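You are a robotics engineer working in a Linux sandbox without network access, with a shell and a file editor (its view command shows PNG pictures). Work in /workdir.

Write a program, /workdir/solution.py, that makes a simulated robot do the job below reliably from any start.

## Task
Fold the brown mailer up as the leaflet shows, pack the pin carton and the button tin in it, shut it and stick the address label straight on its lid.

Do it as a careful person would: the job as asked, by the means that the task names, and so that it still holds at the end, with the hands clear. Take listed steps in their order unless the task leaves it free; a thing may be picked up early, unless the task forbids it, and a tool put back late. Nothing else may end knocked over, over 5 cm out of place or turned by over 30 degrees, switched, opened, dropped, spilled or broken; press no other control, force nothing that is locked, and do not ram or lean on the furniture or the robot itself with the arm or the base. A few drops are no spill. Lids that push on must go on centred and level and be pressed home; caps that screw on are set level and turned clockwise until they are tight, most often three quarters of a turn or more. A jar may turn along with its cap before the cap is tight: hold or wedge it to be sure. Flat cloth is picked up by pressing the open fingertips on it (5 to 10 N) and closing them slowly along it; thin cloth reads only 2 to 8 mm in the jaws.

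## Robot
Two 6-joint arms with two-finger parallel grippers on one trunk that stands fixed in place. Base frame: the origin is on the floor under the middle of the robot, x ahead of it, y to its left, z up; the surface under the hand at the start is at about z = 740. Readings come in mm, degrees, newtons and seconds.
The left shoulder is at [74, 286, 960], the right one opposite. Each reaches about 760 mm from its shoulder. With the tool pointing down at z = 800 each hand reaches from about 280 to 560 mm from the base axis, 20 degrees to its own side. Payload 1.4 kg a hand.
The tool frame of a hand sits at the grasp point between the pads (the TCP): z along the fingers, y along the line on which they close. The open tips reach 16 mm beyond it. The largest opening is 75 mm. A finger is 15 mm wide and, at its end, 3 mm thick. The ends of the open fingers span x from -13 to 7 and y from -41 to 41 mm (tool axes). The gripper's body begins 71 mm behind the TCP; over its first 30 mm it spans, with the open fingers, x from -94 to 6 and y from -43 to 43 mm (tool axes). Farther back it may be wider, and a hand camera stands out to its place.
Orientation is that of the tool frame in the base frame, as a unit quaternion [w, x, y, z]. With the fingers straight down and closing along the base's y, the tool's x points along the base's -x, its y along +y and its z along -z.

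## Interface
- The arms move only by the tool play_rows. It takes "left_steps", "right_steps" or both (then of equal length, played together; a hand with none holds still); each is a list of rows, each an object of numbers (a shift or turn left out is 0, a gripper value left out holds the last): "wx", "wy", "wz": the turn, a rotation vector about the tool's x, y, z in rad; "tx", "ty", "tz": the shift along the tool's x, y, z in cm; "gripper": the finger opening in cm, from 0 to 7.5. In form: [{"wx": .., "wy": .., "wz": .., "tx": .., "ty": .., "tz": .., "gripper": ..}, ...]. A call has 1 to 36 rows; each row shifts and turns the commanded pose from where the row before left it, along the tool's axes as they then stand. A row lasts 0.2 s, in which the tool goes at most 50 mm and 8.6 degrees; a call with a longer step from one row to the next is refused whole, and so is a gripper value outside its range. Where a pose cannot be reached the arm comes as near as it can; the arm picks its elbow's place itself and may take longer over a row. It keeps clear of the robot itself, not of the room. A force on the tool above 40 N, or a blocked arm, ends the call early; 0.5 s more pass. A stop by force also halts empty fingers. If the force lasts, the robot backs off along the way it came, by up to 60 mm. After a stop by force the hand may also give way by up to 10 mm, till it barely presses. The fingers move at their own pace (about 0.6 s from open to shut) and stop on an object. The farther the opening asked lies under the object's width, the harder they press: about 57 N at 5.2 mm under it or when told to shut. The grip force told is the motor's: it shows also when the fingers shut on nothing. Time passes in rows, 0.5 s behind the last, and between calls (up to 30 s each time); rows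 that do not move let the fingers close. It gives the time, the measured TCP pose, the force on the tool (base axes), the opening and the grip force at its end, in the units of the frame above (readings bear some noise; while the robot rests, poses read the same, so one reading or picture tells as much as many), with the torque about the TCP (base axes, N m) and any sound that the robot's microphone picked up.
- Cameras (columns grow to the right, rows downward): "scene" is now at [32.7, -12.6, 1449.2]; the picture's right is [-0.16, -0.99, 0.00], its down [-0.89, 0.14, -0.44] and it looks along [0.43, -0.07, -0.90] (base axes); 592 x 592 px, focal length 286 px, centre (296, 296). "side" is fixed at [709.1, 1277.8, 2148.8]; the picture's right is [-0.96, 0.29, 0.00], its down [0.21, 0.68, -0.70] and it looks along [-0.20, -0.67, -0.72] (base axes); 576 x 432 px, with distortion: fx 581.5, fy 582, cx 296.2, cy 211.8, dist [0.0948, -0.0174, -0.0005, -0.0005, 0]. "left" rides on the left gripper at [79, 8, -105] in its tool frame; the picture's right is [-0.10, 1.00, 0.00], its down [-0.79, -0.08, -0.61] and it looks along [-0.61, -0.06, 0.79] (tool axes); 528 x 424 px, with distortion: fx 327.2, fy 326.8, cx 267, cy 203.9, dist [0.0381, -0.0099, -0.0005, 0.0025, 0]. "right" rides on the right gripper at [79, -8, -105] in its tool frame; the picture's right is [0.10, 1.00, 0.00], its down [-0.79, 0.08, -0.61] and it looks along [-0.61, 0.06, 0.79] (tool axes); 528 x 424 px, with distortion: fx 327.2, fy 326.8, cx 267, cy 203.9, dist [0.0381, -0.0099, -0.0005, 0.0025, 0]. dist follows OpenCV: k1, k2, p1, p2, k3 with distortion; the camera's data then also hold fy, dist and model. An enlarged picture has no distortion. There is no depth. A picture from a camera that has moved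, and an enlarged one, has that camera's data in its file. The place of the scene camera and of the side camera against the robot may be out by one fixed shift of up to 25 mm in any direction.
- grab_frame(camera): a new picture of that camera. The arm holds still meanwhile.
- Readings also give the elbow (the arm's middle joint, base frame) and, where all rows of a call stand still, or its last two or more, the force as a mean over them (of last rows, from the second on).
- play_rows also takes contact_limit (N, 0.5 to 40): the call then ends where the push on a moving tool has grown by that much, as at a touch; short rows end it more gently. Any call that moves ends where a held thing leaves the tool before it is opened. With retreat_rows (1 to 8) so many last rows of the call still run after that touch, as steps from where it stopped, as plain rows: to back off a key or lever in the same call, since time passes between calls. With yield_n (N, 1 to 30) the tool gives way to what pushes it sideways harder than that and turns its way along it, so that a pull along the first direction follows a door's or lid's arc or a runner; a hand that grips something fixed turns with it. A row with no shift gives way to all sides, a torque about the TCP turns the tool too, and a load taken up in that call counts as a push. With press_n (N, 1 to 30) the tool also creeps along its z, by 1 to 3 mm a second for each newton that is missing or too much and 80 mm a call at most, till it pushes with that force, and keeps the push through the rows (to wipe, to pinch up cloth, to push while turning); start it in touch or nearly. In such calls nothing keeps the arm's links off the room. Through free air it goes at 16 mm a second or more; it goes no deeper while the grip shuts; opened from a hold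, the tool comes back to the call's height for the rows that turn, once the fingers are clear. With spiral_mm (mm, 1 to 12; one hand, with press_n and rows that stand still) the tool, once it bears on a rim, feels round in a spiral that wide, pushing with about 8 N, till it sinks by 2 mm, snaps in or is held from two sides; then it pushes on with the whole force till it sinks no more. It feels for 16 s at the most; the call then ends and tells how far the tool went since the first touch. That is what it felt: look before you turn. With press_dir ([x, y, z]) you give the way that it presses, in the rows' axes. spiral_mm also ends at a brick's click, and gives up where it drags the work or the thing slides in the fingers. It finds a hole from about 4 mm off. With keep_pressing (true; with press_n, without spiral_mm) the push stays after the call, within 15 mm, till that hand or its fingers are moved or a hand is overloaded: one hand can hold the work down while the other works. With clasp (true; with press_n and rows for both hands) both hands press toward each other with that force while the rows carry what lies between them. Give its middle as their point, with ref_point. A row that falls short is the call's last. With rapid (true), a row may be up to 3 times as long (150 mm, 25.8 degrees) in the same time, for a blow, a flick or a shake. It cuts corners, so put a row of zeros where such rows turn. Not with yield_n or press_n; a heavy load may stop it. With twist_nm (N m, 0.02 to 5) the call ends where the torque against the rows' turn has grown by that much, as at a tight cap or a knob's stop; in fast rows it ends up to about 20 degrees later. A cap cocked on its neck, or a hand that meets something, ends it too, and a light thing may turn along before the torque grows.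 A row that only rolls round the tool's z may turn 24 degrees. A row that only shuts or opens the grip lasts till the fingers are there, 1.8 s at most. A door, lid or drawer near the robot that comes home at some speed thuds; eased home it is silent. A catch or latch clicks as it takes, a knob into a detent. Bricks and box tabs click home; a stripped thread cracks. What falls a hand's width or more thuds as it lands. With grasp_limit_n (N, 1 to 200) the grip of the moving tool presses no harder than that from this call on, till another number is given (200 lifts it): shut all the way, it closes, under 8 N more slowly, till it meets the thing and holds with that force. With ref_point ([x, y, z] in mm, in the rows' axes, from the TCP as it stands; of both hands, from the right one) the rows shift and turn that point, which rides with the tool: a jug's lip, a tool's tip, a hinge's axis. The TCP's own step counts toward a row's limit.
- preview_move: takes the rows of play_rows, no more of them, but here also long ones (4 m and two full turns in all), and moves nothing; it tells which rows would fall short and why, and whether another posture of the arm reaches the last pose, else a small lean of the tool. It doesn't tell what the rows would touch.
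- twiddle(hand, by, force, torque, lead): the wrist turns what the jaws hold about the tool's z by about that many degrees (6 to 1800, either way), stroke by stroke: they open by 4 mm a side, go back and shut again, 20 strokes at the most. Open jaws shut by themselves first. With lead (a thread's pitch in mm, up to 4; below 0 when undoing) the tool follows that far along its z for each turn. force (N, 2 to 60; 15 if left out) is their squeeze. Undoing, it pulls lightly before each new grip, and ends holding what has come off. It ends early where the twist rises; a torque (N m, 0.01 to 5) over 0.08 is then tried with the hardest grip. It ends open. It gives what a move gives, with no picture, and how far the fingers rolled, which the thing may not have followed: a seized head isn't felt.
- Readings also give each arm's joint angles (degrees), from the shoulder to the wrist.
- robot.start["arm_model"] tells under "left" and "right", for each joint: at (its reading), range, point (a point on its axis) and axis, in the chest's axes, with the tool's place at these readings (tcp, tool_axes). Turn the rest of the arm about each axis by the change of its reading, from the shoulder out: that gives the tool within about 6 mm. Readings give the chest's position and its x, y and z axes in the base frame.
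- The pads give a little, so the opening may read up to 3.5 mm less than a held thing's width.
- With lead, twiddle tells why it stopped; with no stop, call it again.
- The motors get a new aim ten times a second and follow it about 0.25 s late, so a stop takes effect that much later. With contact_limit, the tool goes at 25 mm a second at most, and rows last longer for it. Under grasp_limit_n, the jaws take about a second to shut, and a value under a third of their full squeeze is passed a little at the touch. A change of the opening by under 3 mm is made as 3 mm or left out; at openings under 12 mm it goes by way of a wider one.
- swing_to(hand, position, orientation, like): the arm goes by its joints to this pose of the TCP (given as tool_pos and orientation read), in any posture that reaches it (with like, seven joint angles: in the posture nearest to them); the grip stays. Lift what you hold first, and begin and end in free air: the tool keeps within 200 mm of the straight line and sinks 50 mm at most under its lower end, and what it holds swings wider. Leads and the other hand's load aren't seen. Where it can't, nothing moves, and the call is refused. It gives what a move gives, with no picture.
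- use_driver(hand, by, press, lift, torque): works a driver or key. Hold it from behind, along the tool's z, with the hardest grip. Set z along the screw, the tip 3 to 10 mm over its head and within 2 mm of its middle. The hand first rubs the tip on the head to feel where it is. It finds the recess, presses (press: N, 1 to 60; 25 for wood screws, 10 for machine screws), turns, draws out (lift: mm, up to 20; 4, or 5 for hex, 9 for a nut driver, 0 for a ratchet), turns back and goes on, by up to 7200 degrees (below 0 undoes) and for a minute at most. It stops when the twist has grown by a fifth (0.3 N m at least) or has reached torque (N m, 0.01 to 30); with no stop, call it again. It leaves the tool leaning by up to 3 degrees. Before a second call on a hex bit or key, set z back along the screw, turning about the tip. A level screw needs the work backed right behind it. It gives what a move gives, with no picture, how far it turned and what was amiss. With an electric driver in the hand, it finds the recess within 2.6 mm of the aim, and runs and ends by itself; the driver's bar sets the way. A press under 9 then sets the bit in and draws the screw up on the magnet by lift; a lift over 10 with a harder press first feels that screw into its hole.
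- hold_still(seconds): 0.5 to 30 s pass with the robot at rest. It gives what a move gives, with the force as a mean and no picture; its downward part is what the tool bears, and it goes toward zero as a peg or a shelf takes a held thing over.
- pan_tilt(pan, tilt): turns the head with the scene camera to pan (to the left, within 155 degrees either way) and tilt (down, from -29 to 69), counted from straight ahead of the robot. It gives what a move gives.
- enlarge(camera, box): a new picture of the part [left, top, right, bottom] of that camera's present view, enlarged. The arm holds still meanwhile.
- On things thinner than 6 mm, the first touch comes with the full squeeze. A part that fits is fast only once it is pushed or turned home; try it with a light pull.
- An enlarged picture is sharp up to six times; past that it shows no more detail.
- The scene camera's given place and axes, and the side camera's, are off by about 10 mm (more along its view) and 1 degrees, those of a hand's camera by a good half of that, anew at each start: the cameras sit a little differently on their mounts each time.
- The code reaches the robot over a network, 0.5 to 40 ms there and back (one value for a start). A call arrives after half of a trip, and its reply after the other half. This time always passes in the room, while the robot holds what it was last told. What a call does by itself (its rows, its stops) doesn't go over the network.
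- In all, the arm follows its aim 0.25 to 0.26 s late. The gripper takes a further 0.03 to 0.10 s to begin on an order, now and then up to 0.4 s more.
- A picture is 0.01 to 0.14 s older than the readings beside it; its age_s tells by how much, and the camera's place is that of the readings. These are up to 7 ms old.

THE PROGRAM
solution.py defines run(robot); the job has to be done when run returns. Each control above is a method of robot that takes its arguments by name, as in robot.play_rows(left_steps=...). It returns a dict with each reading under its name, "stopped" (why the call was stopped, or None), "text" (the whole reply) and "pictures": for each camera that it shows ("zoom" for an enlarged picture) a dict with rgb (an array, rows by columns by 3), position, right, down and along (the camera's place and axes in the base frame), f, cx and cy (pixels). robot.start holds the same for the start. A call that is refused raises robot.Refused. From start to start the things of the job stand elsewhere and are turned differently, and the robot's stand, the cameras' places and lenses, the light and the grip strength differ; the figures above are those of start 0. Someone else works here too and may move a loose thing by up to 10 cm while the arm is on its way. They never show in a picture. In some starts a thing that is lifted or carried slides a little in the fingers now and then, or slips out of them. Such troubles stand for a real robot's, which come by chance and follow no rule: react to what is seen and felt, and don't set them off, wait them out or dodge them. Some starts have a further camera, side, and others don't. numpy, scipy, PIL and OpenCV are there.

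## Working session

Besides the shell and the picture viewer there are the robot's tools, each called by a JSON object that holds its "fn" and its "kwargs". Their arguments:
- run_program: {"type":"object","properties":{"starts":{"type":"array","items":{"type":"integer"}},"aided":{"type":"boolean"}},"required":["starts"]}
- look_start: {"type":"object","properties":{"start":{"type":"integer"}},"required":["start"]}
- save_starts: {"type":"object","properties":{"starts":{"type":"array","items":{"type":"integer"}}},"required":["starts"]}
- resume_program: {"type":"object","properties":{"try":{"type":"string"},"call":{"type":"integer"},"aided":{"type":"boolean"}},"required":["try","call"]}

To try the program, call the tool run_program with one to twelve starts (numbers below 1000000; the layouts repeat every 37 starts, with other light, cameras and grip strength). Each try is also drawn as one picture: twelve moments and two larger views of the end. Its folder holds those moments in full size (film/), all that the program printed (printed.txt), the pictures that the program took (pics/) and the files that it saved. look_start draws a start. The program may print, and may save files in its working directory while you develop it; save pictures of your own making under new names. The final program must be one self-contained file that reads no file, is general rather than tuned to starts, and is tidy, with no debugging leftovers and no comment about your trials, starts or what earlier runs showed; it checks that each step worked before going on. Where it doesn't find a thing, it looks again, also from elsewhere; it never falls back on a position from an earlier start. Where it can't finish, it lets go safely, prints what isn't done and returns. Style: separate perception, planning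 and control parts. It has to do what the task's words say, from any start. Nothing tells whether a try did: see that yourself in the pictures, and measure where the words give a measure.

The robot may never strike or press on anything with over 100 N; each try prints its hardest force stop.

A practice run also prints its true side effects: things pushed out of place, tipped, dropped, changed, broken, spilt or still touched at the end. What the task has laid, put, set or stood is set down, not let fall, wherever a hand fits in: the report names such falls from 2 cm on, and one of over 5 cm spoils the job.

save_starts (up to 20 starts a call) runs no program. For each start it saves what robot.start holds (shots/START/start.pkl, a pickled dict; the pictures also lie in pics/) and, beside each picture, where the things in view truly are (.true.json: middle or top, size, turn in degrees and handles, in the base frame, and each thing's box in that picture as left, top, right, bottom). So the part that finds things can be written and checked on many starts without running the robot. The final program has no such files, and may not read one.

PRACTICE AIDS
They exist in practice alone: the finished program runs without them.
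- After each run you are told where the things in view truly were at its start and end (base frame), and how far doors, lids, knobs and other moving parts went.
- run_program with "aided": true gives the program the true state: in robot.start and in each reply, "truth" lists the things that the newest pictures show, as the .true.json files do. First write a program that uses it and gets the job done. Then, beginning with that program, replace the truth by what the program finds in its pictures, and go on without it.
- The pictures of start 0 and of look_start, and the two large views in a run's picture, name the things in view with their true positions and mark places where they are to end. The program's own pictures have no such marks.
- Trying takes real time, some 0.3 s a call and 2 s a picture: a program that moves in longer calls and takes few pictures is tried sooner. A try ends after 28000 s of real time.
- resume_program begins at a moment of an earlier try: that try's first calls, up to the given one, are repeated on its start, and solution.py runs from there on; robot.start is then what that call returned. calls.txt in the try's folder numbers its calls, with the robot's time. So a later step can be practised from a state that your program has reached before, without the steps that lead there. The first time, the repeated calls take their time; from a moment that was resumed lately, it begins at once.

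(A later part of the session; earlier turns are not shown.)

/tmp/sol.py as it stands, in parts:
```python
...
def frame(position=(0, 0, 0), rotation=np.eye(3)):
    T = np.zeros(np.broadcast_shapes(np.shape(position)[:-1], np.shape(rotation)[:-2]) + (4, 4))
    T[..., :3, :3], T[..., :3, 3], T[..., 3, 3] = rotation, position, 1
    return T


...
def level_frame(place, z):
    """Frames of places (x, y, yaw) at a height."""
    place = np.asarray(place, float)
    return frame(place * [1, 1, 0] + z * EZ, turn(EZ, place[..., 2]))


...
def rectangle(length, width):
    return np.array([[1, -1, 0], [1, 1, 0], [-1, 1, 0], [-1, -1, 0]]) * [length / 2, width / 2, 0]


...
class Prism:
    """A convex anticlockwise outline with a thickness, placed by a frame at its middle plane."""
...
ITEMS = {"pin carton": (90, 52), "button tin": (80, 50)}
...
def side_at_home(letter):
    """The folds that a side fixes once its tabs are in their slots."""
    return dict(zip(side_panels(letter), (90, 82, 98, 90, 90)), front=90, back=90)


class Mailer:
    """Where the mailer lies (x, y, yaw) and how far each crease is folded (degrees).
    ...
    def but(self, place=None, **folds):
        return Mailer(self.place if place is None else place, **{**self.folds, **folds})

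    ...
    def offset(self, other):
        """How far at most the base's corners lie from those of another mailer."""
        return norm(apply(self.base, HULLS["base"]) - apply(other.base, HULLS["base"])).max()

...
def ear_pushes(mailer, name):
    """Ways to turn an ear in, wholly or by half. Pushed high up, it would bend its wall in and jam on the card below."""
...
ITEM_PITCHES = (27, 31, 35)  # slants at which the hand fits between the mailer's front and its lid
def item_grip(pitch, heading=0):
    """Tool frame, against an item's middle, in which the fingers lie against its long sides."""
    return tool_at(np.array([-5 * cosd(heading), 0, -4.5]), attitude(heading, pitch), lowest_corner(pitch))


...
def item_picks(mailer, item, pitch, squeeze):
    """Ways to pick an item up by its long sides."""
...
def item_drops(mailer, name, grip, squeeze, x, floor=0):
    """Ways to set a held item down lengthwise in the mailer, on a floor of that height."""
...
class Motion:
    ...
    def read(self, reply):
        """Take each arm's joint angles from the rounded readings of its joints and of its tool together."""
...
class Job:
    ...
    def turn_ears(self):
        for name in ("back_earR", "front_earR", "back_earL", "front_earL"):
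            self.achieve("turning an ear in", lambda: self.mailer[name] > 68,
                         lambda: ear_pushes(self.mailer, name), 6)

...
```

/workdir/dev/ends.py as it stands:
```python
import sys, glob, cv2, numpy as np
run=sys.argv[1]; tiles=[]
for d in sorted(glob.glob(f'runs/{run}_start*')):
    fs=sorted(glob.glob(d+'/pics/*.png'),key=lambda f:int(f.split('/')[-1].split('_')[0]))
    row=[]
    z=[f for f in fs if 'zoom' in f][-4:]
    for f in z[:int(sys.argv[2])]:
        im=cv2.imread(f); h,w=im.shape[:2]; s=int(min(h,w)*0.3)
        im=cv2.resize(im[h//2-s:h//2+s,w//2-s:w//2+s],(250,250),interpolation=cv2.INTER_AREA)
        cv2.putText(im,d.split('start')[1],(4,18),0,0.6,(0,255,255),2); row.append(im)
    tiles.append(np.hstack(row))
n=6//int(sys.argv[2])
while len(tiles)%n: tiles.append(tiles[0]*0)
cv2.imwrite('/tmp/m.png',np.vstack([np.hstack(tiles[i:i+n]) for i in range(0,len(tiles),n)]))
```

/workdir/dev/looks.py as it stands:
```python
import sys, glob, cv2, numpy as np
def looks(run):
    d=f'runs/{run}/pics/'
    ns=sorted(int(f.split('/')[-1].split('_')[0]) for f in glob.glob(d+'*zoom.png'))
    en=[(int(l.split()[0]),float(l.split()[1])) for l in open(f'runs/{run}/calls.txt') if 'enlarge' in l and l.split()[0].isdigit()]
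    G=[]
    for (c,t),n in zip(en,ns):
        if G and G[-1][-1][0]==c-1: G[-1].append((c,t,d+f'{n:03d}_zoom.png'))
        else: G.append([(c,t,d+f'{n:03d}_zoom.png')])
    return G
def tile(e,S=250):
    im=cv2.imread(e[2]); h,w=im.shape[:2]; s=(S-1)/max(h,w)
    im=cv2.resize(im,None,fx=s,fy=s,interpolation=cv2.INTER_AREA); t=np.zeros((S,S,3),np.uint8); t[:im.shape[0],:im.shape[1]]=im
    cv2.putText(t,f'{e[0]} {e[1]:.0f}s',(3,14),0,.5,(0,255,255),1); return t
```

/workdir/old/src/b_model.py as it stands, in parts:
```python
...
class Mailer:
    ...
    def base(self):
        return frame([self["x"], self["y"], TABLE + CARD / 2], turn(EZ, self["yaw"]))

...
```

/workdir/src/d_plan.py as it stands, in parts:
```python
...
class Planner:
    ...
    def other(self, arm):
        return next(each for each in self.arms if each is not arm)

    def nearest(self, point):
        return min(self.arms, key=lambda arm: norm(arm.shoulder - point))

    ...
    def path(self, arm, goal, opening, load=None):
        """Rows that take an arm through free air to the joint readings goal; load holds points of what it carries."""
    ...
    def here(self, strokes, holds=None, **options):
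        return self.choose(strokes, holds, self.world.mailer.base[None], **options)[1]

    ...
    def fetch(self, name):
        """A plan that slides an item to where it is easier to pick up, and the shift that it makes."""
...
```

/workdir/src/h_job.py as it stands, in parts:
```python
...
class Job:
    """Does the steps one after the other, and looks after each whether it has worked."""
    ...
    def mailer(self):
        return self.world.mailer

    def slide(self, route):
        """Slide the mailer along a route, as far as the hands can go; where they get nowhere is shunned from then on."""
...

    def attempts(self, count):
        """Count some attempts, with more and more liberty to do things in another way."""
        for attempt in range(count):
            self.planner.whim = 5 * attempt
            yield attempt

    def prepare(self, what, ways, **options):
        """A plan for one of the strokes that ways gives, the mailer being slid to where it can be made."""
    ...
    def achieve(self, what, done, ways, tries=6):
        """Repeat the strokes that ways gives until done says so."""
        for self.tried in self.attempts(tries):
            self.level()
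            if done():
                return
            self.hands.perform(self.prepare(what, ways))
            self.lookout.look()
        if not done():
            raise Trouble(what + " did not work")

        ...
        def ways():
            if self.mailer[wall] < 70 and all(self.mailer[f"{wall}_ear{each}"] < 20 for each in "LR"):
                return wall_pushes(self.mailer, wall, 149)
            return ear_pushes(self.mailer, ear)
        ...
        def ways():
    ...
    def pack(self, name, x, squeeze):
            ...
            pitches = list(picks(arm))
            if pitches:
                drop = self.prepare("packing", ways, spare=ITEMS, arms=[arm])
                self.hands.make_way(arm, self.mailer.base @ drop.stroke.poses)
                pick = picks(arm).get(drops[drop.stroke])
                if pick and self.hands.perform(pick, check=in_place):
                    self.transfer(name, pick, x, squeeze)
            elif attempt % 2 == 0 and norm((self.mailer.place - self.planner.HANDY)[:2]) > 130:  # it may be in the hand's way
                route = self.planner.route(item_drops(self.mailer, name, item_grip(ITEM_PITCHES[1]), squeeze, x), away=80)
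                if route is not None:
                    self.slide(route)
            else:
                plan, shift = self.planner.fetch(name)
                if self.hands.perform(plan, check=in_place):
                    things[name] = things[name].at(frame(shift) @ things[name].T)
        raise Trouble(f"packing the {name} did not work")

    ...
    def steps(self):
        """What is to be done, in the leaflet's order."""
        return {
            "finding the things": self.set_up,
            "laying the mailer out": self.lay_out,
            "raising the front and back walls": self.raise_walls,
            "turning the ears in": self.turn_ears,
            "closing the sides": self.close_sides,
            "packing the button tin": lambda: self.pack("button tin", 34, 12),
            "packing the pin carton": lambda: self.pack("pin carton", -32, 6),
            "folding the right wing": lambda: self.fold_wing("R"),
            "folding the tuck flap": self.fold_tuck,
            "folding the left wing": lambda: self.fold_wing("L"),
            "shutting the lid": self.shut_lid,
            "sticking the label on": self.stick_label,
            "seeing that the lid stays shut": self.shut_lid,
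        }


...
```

```bash
cd /workdir && python3 dev/ends.py 157 3 && cp /tmp/m.png /tmp/ends.png && python3 - <<'EOF'
import sys; sys.path[:0]=['dev']
from looks import *
G=looks('157_start224'); print([(g[0][0],len(g)) for g in G[-42:]])
F=[g for g in G if len(g)>2][-16:]
T=[tile(e,250) for g in (F[0],F[1],F[2],F[3],F[4],F[5],F[-2],F[-1]) for e in g[:3]]
cv2.imwrite('/tmp/a.png',np.vstack([np.hstack(T[i:i+6]) for i in range(0,24,6)]))
G=looks('157_start227'); print([(g[0][0],len(g)) for g in G[-26:]])
T=[tile(g[0],250) for g in G[-18:]]
cv2.imwrite('/tmp/b.png',np.vstack([np.hstack(T[i:i+6]) for i in range(0,18,6)]))
EOF
tail -75 runs/157_start224/calls.txt | awk '{printf "%s:%s:%s ",$1,$2,substr($4,1,1)}'; echo; sed -n '/def fetch/,/^    def [a-z]*(/p' src/d_plan.py; sed -n '/def here/,/def route/p' src/d_plan.py | head -90; sed -n '/def path/,/^    def /p' src/d_plan.py; sed -n '/^def pushes/,/^def roll_overs/p' src/e_strokes.py
```

```text
[(193, 4), (198, 2), (212, 4), (217, 2), (227, 4), (233, 2), (244, 4), (250, 2), (263, 4), (269, 2), (278, 4), (284, 2), (293, 4), (298, 2), (308, 4), (313, 2), (323, 4), (328, 2), (338, 4), (343, 2), (354, 4), (359, 2), (370, 4), (375, 2), (386, 4), (391, 2), (402, 4), (407, 2), (418, 4), (424, 4), (429, 2), (440, 4), (445, 2), (456, 4), (461, 2), (472, 4), (477, 2), (488, 4), (493, 2), (504, 4), (509, 2), (520, 4)]
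[(447, 3), (451, 2), (458, 2), (471, 3), (476, 2), (487, 3), (491, 2), (503, 3), (507, 2), (516, 2), (535, 3), (539, 2), (551, 3), (555, 2), (564, 2), (576, 3), (580, 2), (589, 2), (613, 3), (617, 1), (619, 1), (626, 1), (628, 2), (632, 1), (635, 3), (639, 1)]
451:1166.5:p 452:1169.4:p 453:1174.3:p 454:1179.8:p 455:1185.6:p 456:1185.6:e 457:1185.6:e 458:1185.7:e 459:1185.7:e 460:1194.7:p 461:1194.7:e 462:1194.7:e 463:1199.7:p 464:1204.6:p 465:1207.0:p 466:1207.9:p 467:1209.0:p 468:1211.9:p 469:1215.9:p 470:1221.1:p 471:1226.9:p 472:1226.9:e 473:1227.0:e 474:1227.0:e 475:1227.0:e 476:1235.0:p 477:1235.0:e 478:1235.1:e 479:1240.4:p 480:1246.8:p 481:1249.1:p 482:1250.3:p 483:1251.4:p 484:1254.3:p 485:1258.6:p 486:1263.7:p 487:1269.7:p 488:1269.7:e 489:1269.7:e 490:1269.8:e 491:1269.8:e 492:1277.5:p 493:1277.5:e 494:1277.5:e 495:1283.2:p 496:1288.2:p 497:1290.5:p 498:1291.4:p 499:1292.5:p 500:1295.5:p 501:1300.2:p 502:1305.3:p 503:1312.1:p 504:1312.1:e 505:1312.1:e 506:1312.2:e 507:1312.2:e 508:1320.2:p 509:1320.2:e 510:1320.2:e 511:1324.8:p 512:1329.5:p 513:1331.9:p 514:1332.8:p 515:1333.9:p 516:1336.8:p 517:1340.4:p 518:1345.5:p 519:1351.3:p 520:1351.3:e 521:1351.3:e 522:1351.4:e 523:1351.4:e 524:1356.7:p 525:1362.4:p 
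    def fetch(self, name):
        """A plan that slides an item to where it is easier to pick up, and the shift that it makes."""
        world, item = self.world, self.world.things[name]
        arm = self.nearest(item.T[:3, 3])
        rim = apply(item.T, np.vstack([item.outline, along_outline(item.outline, 20)[0]]))

        def room(shift):
            points = rim + shift
            rooms = [solid.distance(points).min() for each, solid in world.things.items() if each != name]
            return min(rooms + [world.mailer.distance(points).min(), world.on_table(points.mean(0)) - 10])

        def cost(shift):
            far = norm((item.T[:3, 3] + shift - arm.shoulder)[:2])
            return abs(far - 390) + 0.3 * norm(shift) + 2 * max(0, 50 - room(shift))

        shifts = [length * turn(EZ, angle)[:, 0] for length in (40, 80, 120, 160) for angle in range(0, 360, 20)]
        for shift in sorted(shifts, key=cost):
            if all(room(shift * share) > min(12, room(0 * shift) - 1) for share in np.linspace(0.1, 1, 10)):
                strokes = item_slides(world.mailer, item, shift)
                for stroke in strokes:
                    rows = arm.reach(world.mailer.base @ stroke.poses, exact=False)[0]
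                    stroke.merit = 60 * min(arm.softness(rows, np.tile(unit(shift), (len(rows), 1))).min(), 0.8)
                plan = self.here(strokes, spare=[name], arms=[arm])
                if plan:
                    return plan, shift
        raise Trouble(f"the {name} is out of reach")
    def here(self, strokes, holds=None, **options):
        return self.choose(strokes, holds, self.world.mailer.base[None], **options)[1]

    def slides(self):
        """Places to which the mailer can be slid, what it costs to get there, and the place before each."""
        mailer = self.world.mailer
        axes = [np.arange(250, 620, 20), np.arange(-320, 380, 20), np.arange(0, 360, 10.0)]
        places = np.stack(np.meshgrid(*axes, indexing="ij"), -1)
        index = np.arange(places.size // 3).reshape(places.shape[:3])
        places = places.reshape(-1, 3)
        start = (norm((places - mailer.place)[:, :2]) + abs(wrap(places[:, 2] - mailer.place[2]))).argmin()

        cell, corner = 4, np.array([-100, -800, 0])
        floor = np.stack(np.meshgrid(np.arange(300), np.arange(400), 0, indexing="ij"), -1)[:, :, 0] * cell + corner
        floor = floor + (TABLE + 5) * EZ
        free = np.min([solid.distance(floor) for solid in self.world.things.values()] + [norm(floor[..., :2]) - 60], 0)
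        rim = np.vstack([apply(mailer.folded(name), np.vstack([hull, along_outline(hull, 30, 10)[0]]))
                         for name, hull in HULLS.items()])
        turned = rim @ turn(EZ, axes[2]).transpose(0, 2, 1)
        spots = (places[::len(axes[2]), None, None, :2] + turned[..., :2]).reshape(len(places), -1, 2)
        cells = np.clip(np.round((spots - corner[:2]) / cell).astype(int), 0, [299, 399])
        room = free[cells[..., 0], cells[..., 1]].min(1)
        room = np.minimum(room, np.where(rim[:, 2] > 25, spots[..., 0] - 165, 500).min(1))
        support = np.minimum(self.world.on_table(places), self.world.on_table(spots.mean(1))) - 35
        room = np.minimum(room, support)
        for place in self.shunned:
            room = np.minimum(room, np.where(akin(places, place, 45), 4, 500))
        toll = 1 + (np.maximum(30 - room, 0) / 8) ** 2 + 20 * np.maximum(4 - room, 0)

        sources, targets, costs = [], [], []
        for dx, dy, dyaw in product((-1, 0, 1), repeat=3):
            a = index[max(0, -dx):len(axes[0]) - max(0, dx), max(0, -dy):len(axes[1]) - max(0, dy)].ravel()
            b = np.roll(index, (-dx, -dy, -dyaw), (0, 1, 2)).ravel()[a]
            sources.append(a), targets.append(b)
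            costs.append(norm(np.array([20 * dx, 20 * dy, 20 * dyaw])) * (toll[a] + toll[b]) / 2)
        graph = coo_matrix((np.concatenate(costs), (np.concatenate(sources), np.concatenate(targets))))
        cost, before = dijkstra(graph.tocsr(), indices=start, return_predecessors=True)
        corners = level_frame(places, 0)[:, :2] @ np.c_[HULLS["base"], np.ones(4)].T
        steady = self.world.on_table(corners.transpose(0, 2, 1)).min(1) > 0
        return places, np.where(steady & (room > 10), cost, np.inf), before

    def route(self, strokes, holds=None, away=0, **options):
    def path(self, arm, goal, opening, load=None):
        """Rows that take an arm through free air to the joint readings goal; load holds points of what it carries."""
        others, mailer = self.other(arm).standing, self.world.mailer

        def room(rows):
            balls = arm.balls(rows, opening)
            rooms = [self.room(balls), apart(balls, others) - 10, height(balls, Arm.WHOLE)]
            if mailer:
                rooms.append(clearance(balls, [mailer]))
            if load is not None:
                carried = np.array([apply(T, load) for T in arm.pose_at(rows)])
                rooms += [solid.distance(carried).min(1) for solid in (mailer, *self.world.things.values())]
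            return np.array(rooms), balls[:, 0]

        ends, tips = room(np.array([arm.aim, goal]))
        if ends[1, 1] < 0:
            raise Trouble(f"the {self.other(arm).hand} arm is in the way")

        def free(rows, least):
            left, tip = room(rows)
            return (left >= np.minimum(least, (ends[:, None] - 3 + 0.1 * norm(tip[:, None] - tips)).min(2))).all(0)

        if free(sweep(arm, arm.aim, goal, 15, 5), 25).all():
            return sweep(arm, arm.aim, goal)
        for least, count in ((25, 40), (18, 150), (10, 300)):
            stations = self.stations(arm, goal, count)
            nodes = np.vstack([arm.aim, goal, stations[free(stations, least)]])
            lengths = norm((nodes[:, None] - nodes) * [3, 3, 3, 1.5, 1.5, 1]) ** 1.15 + 0.2
            route = open_route(lengths, lambda a, b: free(sweep(arm, nodes[a], nodes[b], 15, 5), least).all())
            if route:
                return np.vstack([sweep(arm, nodes[a], nodes[b]) for a, b in route])
        raise Trouble(f"no free way for the {arm.hand} arm")

    def stations(self, arm, goal, count):
def pushes(mailer, name, top, spot, wait, berth=20, arch=0, firm=0):
    """Ways to push a flap over with the shut fingertips at a spot (along its crease, out).

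    They come from berth behind the flap. Midway they rise by arch, and push by firm (N) harder than the crease's spring asks.
    """
    folded, kept = mailer.but(**{name: top}), mailer.but(**{name: sprung_back(top) - top / 14})
    shapes, last = [mailer] + mailer.towards(folded, 8) + folded.towards(kept, 3), 8
    creases, angles = np.array([shape.crease(name) for shape in shapes]), np.array([shape[name] for shape in shapes])
    normals = np.array([C[:3, :3] @ over_flap(angle + 90, 1) for C, angle in zip(creases, angles)])
    rests = [max(angles[0], sprung_back(angle)) for angle in np.maximum.accumulate(angles)]
    forces = normals * CREASE_SPRING * crease_length(name) * np.maximum(angles - rests, 0)[:, None] / spot[1]
    forces[:last] += normals[:last] * firm * np.interp(angles[:last], [0, 50, top], [0.6, 1, 0])[:, None]
    points = np.array([apply(C, over_flap(angle, spot[1], spot[0])) for C, angle in zip(creases, angles)])
    points[:last, 2] += arch * np.interp(angles[:last], [0, 30, 60, 130], [0, 0.7, 1, 0])
    shares, strokes = (angles - angles[0]) / (top - angles[0]), []
    for heading, lean, swing, twist in product(range(0, 360, 18), (25, 40, 55), (0, 30, 55), range(0, 360, 40)):
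        R = turn(creases[0, :3, 0], swing * shares) @ attitude(heading, lean) @ turn(EZ, twist)
        facing = np.einsum("nij,ni->nj", R, normals)

        def at(i, off=0, rise=0, **options):
            force, off = forces[i] * (not off), off + CARD / 2 + np.abs(facing[i]) @ [6.5, 3, 0]
            pose = tool_at(points[i] - off * np.minimum(normals[i], [1, 1, 0.1]) + rise * (EZ - R[i, :, 2]) / 2, R[i])
            return Step(pose, 0, force=force, shape=shapes[i], **options)
        if facing[0, 2] > -0.4 and facing[last, 2] > 0:
            work = [at(0, berth, 70), at(0, 20, exact=True)] + [at(i) for i in range(last)] + [at(last, wait=wait)]
            leave = [at(i) for i in range(last + 1, len(shapes) - 1)] + [at(-1, 7), at(-1, 9, 70)]
            strokes.append(Stroke(work, leave, (), hanging_on(name), top / 2 - swing / 10))
    return roomy(strokes, mailer, 6)


def ear_pushes(mailer, name):
    """Ways to turn an ear in, wholly or by half. Pushed high up, it would bend its wall in and jam on the card below."""
    def low(step):
        balls, radii = Arm.hand_balls(step.pose[None], 0)[0, Arm.FINGERS], Arm.RADII[Arm.FINGERS]
        high = up * apply(inverse(mailer.crease(name)), balls)[:, 0] > 5
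        return (step.shape.distances(balls)[among([name])][0] > radii)[high].all()
    up, berth = np.sign(mailer.crease(name)[2, 0]), np.interp(mailer[name], [-20, 30], [40, 20])
    strokes = [stroke for top in (145, 90) if top > mailer[name] + 60
               for stroke in pushes(mailer, name, top, (-12 * up, 37), top / 24, berth, arch=7)]
    return with_holds(mailer, [stroke for stroke in strokes
                               if all(low(step) for step in stroke.work if 5 < step.shape[name] < 50)])


def roll_overs(mailer, letter):
```

View /tmp/ends.png

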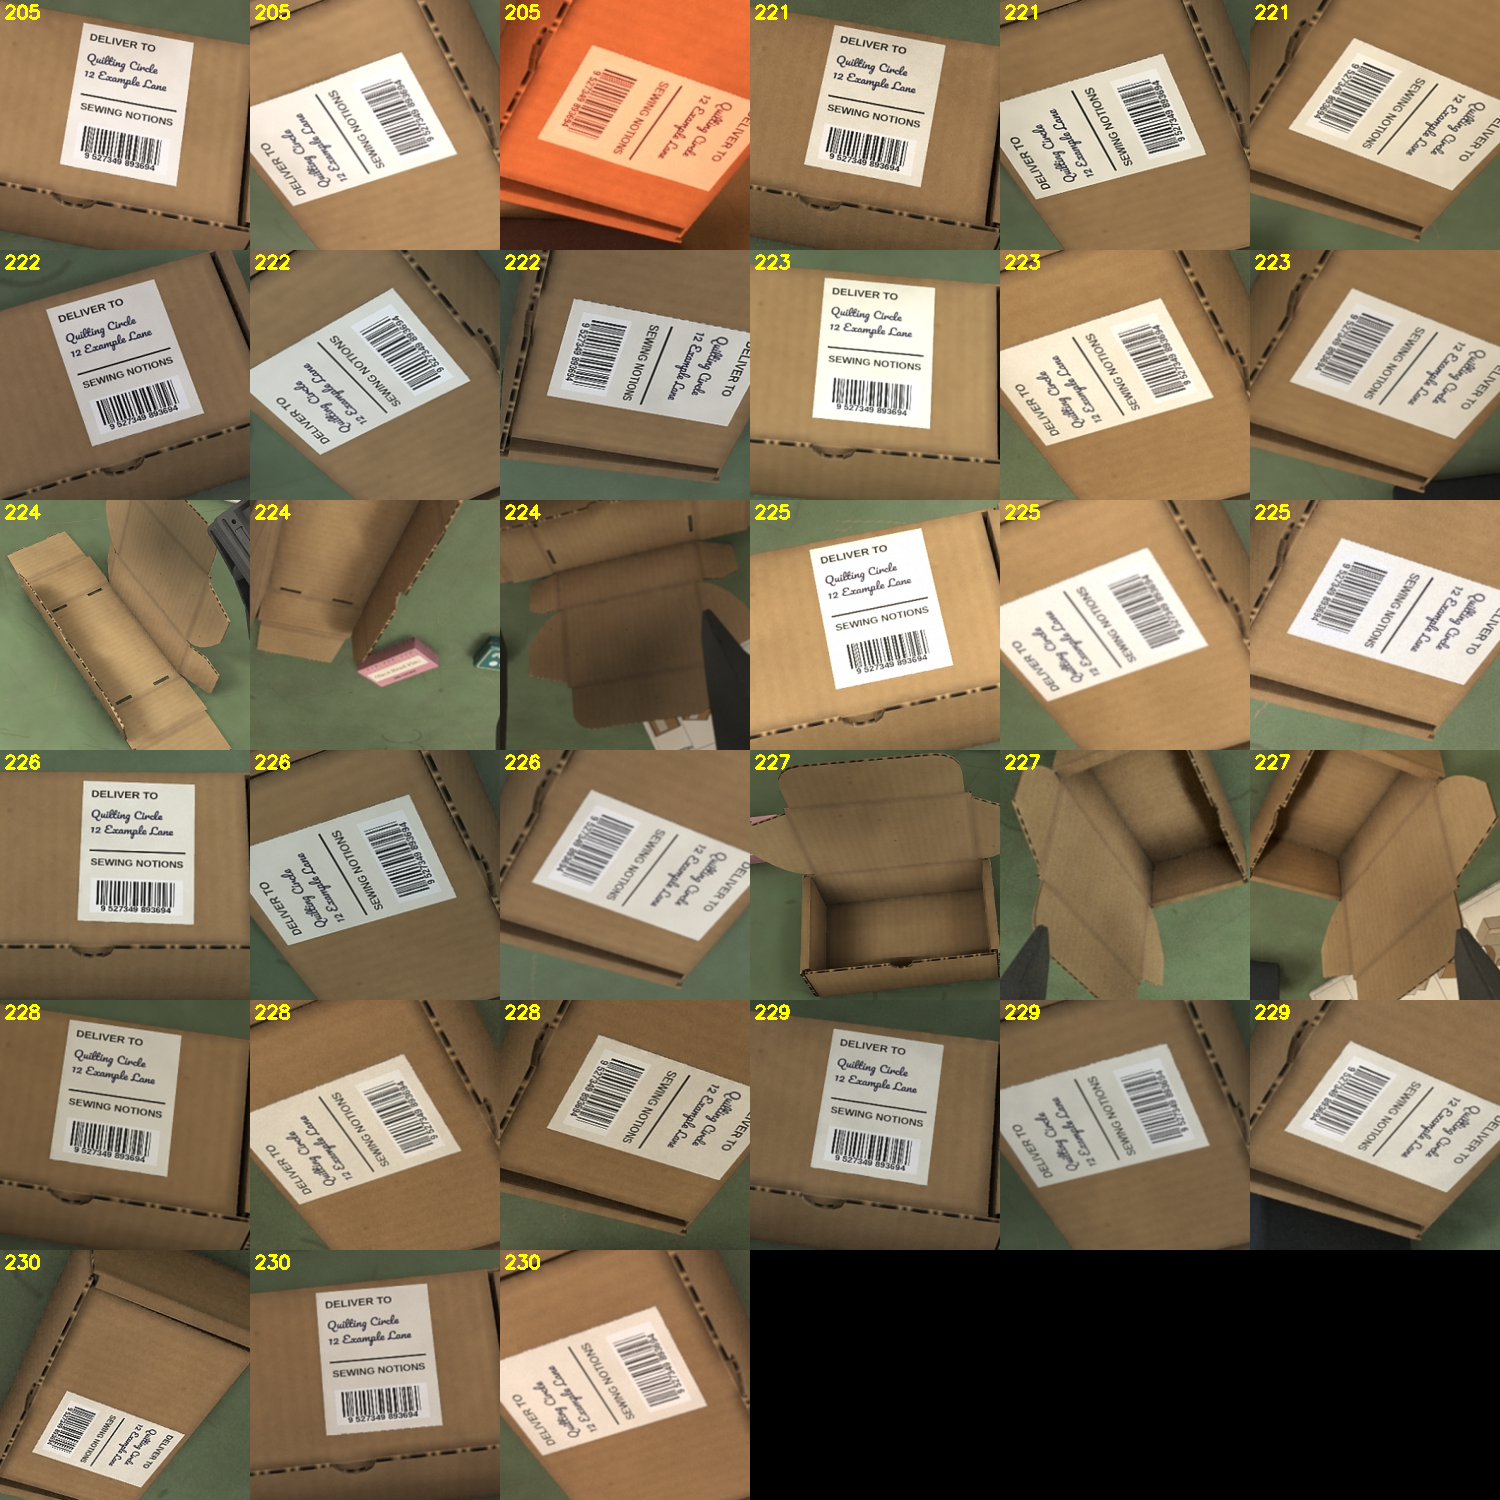

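View /tmp/a.png

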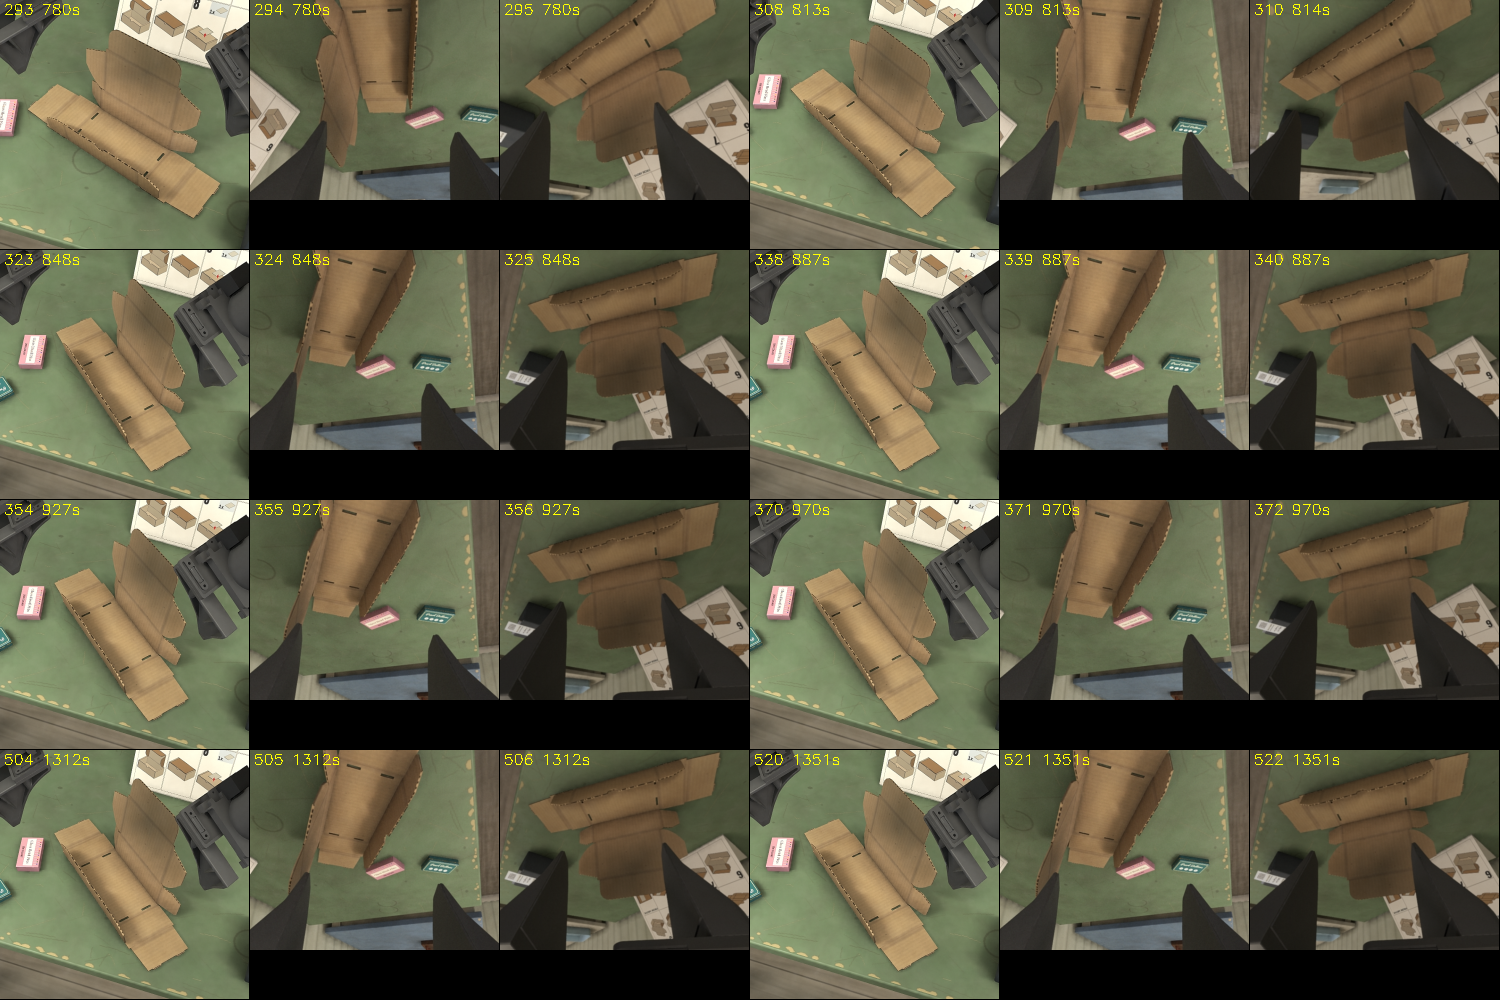

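View /tmp/b.png

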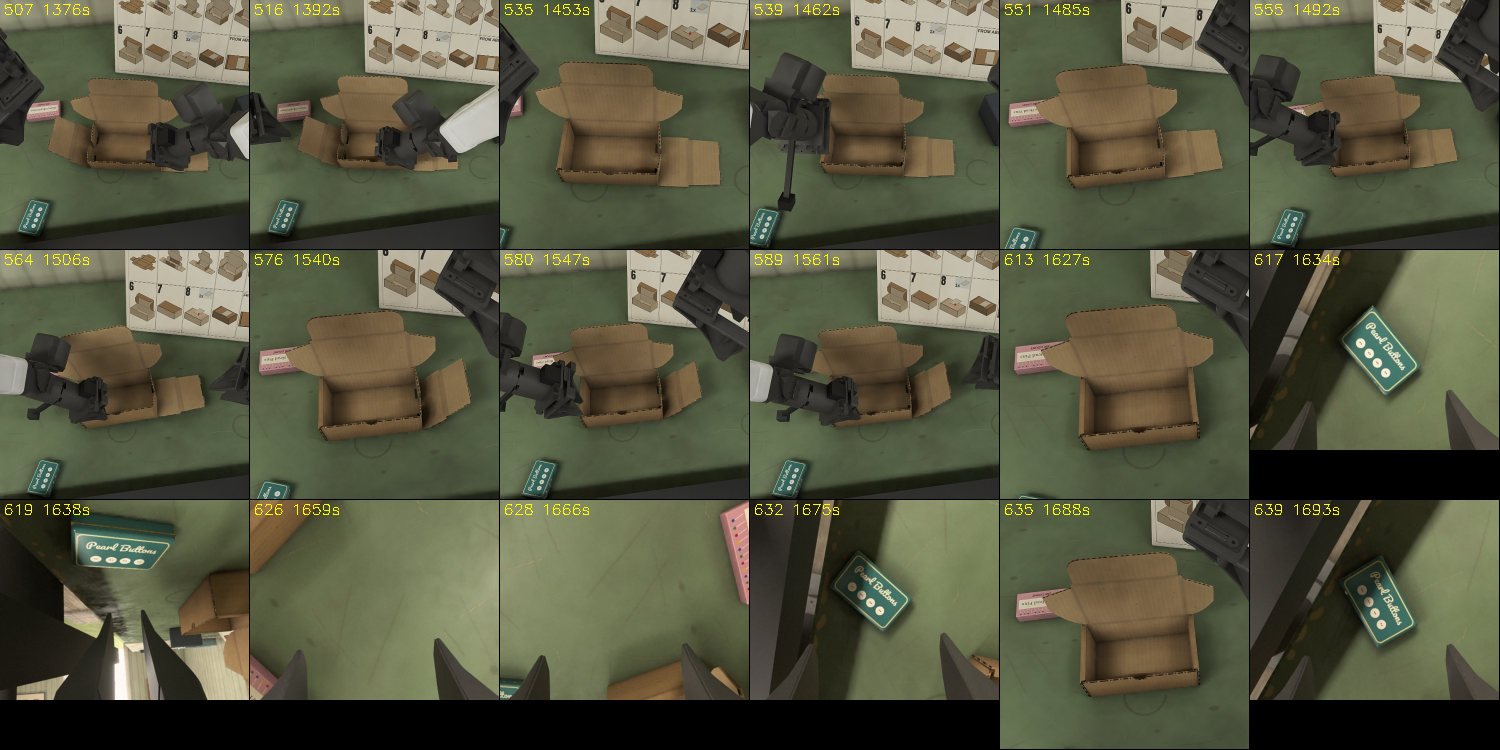

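```bash
cd /workdir && rm -rf /tmp/w && mkdir /tmp/w && cp -r src /tmp/w/src && cat > /tmp/e.py <<'EOF'
def sub(f,old,new):
    f='/tmp/w/'+f; s=open(f).read(); assert s.count(old)==1,(f,old,s.count(old)); open(f,'w').write(s.replace(old,new))
sub('src/h_job.py','''    def attempts(self, count):''','''    def go_elsewhere(self, strokes, holds=None):
        """Slide the mailer to another place at which one of the strokes can be made, if there is one."""
        route = self.planner.route(strokes, holds, 80)
        if route is not None:
            self.slide(route)

    def attempts(self, count):''')
sub('src/h_job.py','''until done says so."""
''','''until done says so; a place at which they keep being broken off is given up."""
        broken_off = 0
''')
sub('src/h_job.py','''            self.hands.perform(self.prepare(what, ways))
''','''            if broken_off == 3:
                self.go_elsewhere(*ways())
            broken_off = 0 if self.hands.perform(self.prepare(what, ways)) else broken_off + 1
''')
sub('src/h_job.py','''                route = self.planner.route(item_drops(self.mailer, name, item_grip(ITEM_PITCHES[1]), squeeze, x), away=80)
                if route is not None:
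                    self.slide(route)
''','''                self.go_elsewhere(item_drops(self.mailer, name, item_grip(ITEM_PITCHES[1]), squeeze, x))
''')
sub('src/d_plan.py','''        arm = self.nearest(item.T[:3, 3])
        rim =''','''        nearer = self.nearest(item.T[:3, 3])
        rim =''')
sub('src/d_plan.py','shift - arm.shoulder)[:2])\n            return abs(far - 390)','shift - nearer.shoulder)[:2])\n            return abs(far - 390)')
sub('src/d_plan.py','for shift in sorted(shifts, key=cost):','for arm, shift in product((nearer, self.other(nearer)), sorted(shifts, key=cost)):')
EOF
python3 /tmp/e.py && cat /tmp/w/src/*.py > /tmp/w/sol.py && cat > /tmp/w/t.py <<'EOF'
import sys,pickle,glob,time
from sol import *
class R: start=pickle.load(open(sorted(glob.glob('/workdir/shots/*/start.pkl'))[0],'rb'))
j=Job(R); w=j.world; P=j.planner; t0=time.time()
def put(n,x,y,a): w.things[n]=Prism(level_frame([x,y,a],748.5),rectangle(*ITEMS[n]),17)
def feeder(x,y,a): w.things['feeder']=Prism(level_frame([x,y,a],815)@frame([0,28,-37.5]),rectangle(120,143),75)
w.edge=np.array([1,0,-165.])
if sys.argv[1]=='227':
    w.mailer=Mailer([409,65,-91],**{**side_at_home('L'),**side_at_home('R')}); put('pin carton',554,244,91); put('button tin',221,203,-27); feeder(395,-363,-81)
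    plan,shift=P.fetch('button tin'); print('227',plan.arm.hand,shift.round(),(w.mailer.base@plan.stroke.poses[2])[:3,2].round(2),round(time.time()-t0),flush=True)
    put('button tin',221+shift[0],203+shift[1],-27)
    print([(a.hand,p) for a in j.arms for p in ITEM_PITCHES if P.here(item_picks(w.mailer,w.things['button tin'],p,12),spare=['button tin'],arms=[a])])
else:
    w.mailer=Mailer([517,211,-131],front=83,back=86,back_earR=-21,back_earL=-21); put('pin carton',539,428,-164); put('button tin',403,462,144); feeder(383,-162,-94)
    start=w.mailer; j.lookout.look=lambda:None
    def perform(plan,check=None):
        print('224',plan.arm.hand,'ear' if plan.hold else 'tow',w.mailer.place.round(),round(time.time()-t0),flush=True)
        if plan.hold and w.mailer.offset(start)>5: w.mailer=w.mailer.but(back_earR=80)
        return not plan.hold or w.mailer.offset(start)>5
    j.hands.perform=perform
    j.achieve('ear',lambda:w.mailer['back_earR']>68,lambda:ear_pushes(w.mailer,'back_earR')); print('224 done')
EOF
cd /tmp/w && (OMP_NUM_THREADS=1 timeout 110 python3 t.py 227 2>&1 | tail -5 & OMP_NUM_THREADS=1 timeout 110 python3 t.py 224 2>&1 | tail -12; wait)
```

```text
227 left [  28. -158.    0.] [-0.   -0.12 -0.99] 0
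[]
224 right ear [ 517.  211. -131.] 2
224 right ear [ 517.  211. -131.] 5
224 right ear [ 517.  211. -131.] 7
224 left tow [ 517.  211. -131.] 13
224 right ear [ 350.  180. -100.] 15
224 done
```

```bash
cd /tmp/w && sed -i "s/^    plan,shift=P.fetch/    h=P.here; P.here=lambda s,*a,**k: None if (len(s)>20 and k['arms'][0].hand=='left') else h(s,*a,**k)\n    plan,shift=P.fetch/" t.py && OMP_NUM_THREADS=1 timeout 50 python3 t.py 227 2>&1 | tail -4
```

```text
227 right [  28. -158.    0.] [ 0.    0.67 -0.74] 2
[]
```

```bash
cd /workdir && cp /tmp/w/src/h_job.py src/h_job.py && cat src/*.py > solution.py && cp solution.py old/solution_c25.py && diff runs/157_start221/solution.py solution.py; awk 'length>130' solution.py; grep -nE "open\(|pickle|imwrite|imread|truth|print\(" solution.py; grep -n "def route" solution.py; cp solution.py /tmp/w/sol.py && cd /tmp/w && timeout 45 python3 t.py 224 | tail -3
```

```text
2710a2711,2716
>     def go_elsewhere(self, strokes, holds=None):
>         """Slide the mailer to another place at which one of the strokes can be made, if there is one."""
>         route = self.planner.route(strokes, holds, 80)
>         if route is not None:
>             self.slide(route)
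> 
2741c2747,2748
<         """Repeat the strokes that ways gives until done says so."""
---
>         """Repeat the strokes that ways gives until done says so; a place at which they keep being broken off is given up."""
>         broken_off = 0
2746c2753,2755
<             self.hands.perform(self.prepare(what, ways))
---
>             if broken_off == 3:
>                 self.go_elsewhere(*ways())
>             broken_off = 0 if self.hands.perform(self.prepare(what, ways)) else broken_off + 1
2852,2854c2861
<                 route = self.planner.route(item_drops(self.mailer, name, item_grip(ITEM_PITCHES[1]), squeeze, x), away=80)
<                 if route is not None:
<                     self.slide(route)
---
>                 self.go_elsewhere(item_drops(self.mailer, name, item_grip(ITEM_PITCHES[1]), squeeze, x))
1168:            if (a, b) not in tested and not is_open(a, b):
3043:        print(f"Stopped: {trouble}. Not done: {', '.join(left)}.")
3047:        print(f"The hands are not parked: {trouble}.")
1423:    def route(self, strokes, holds=None, away=0, **options):
224 left tow [ 517.  211. -131.] 15
224 right ear [ 350.  180. -100.] 19
224 done
```

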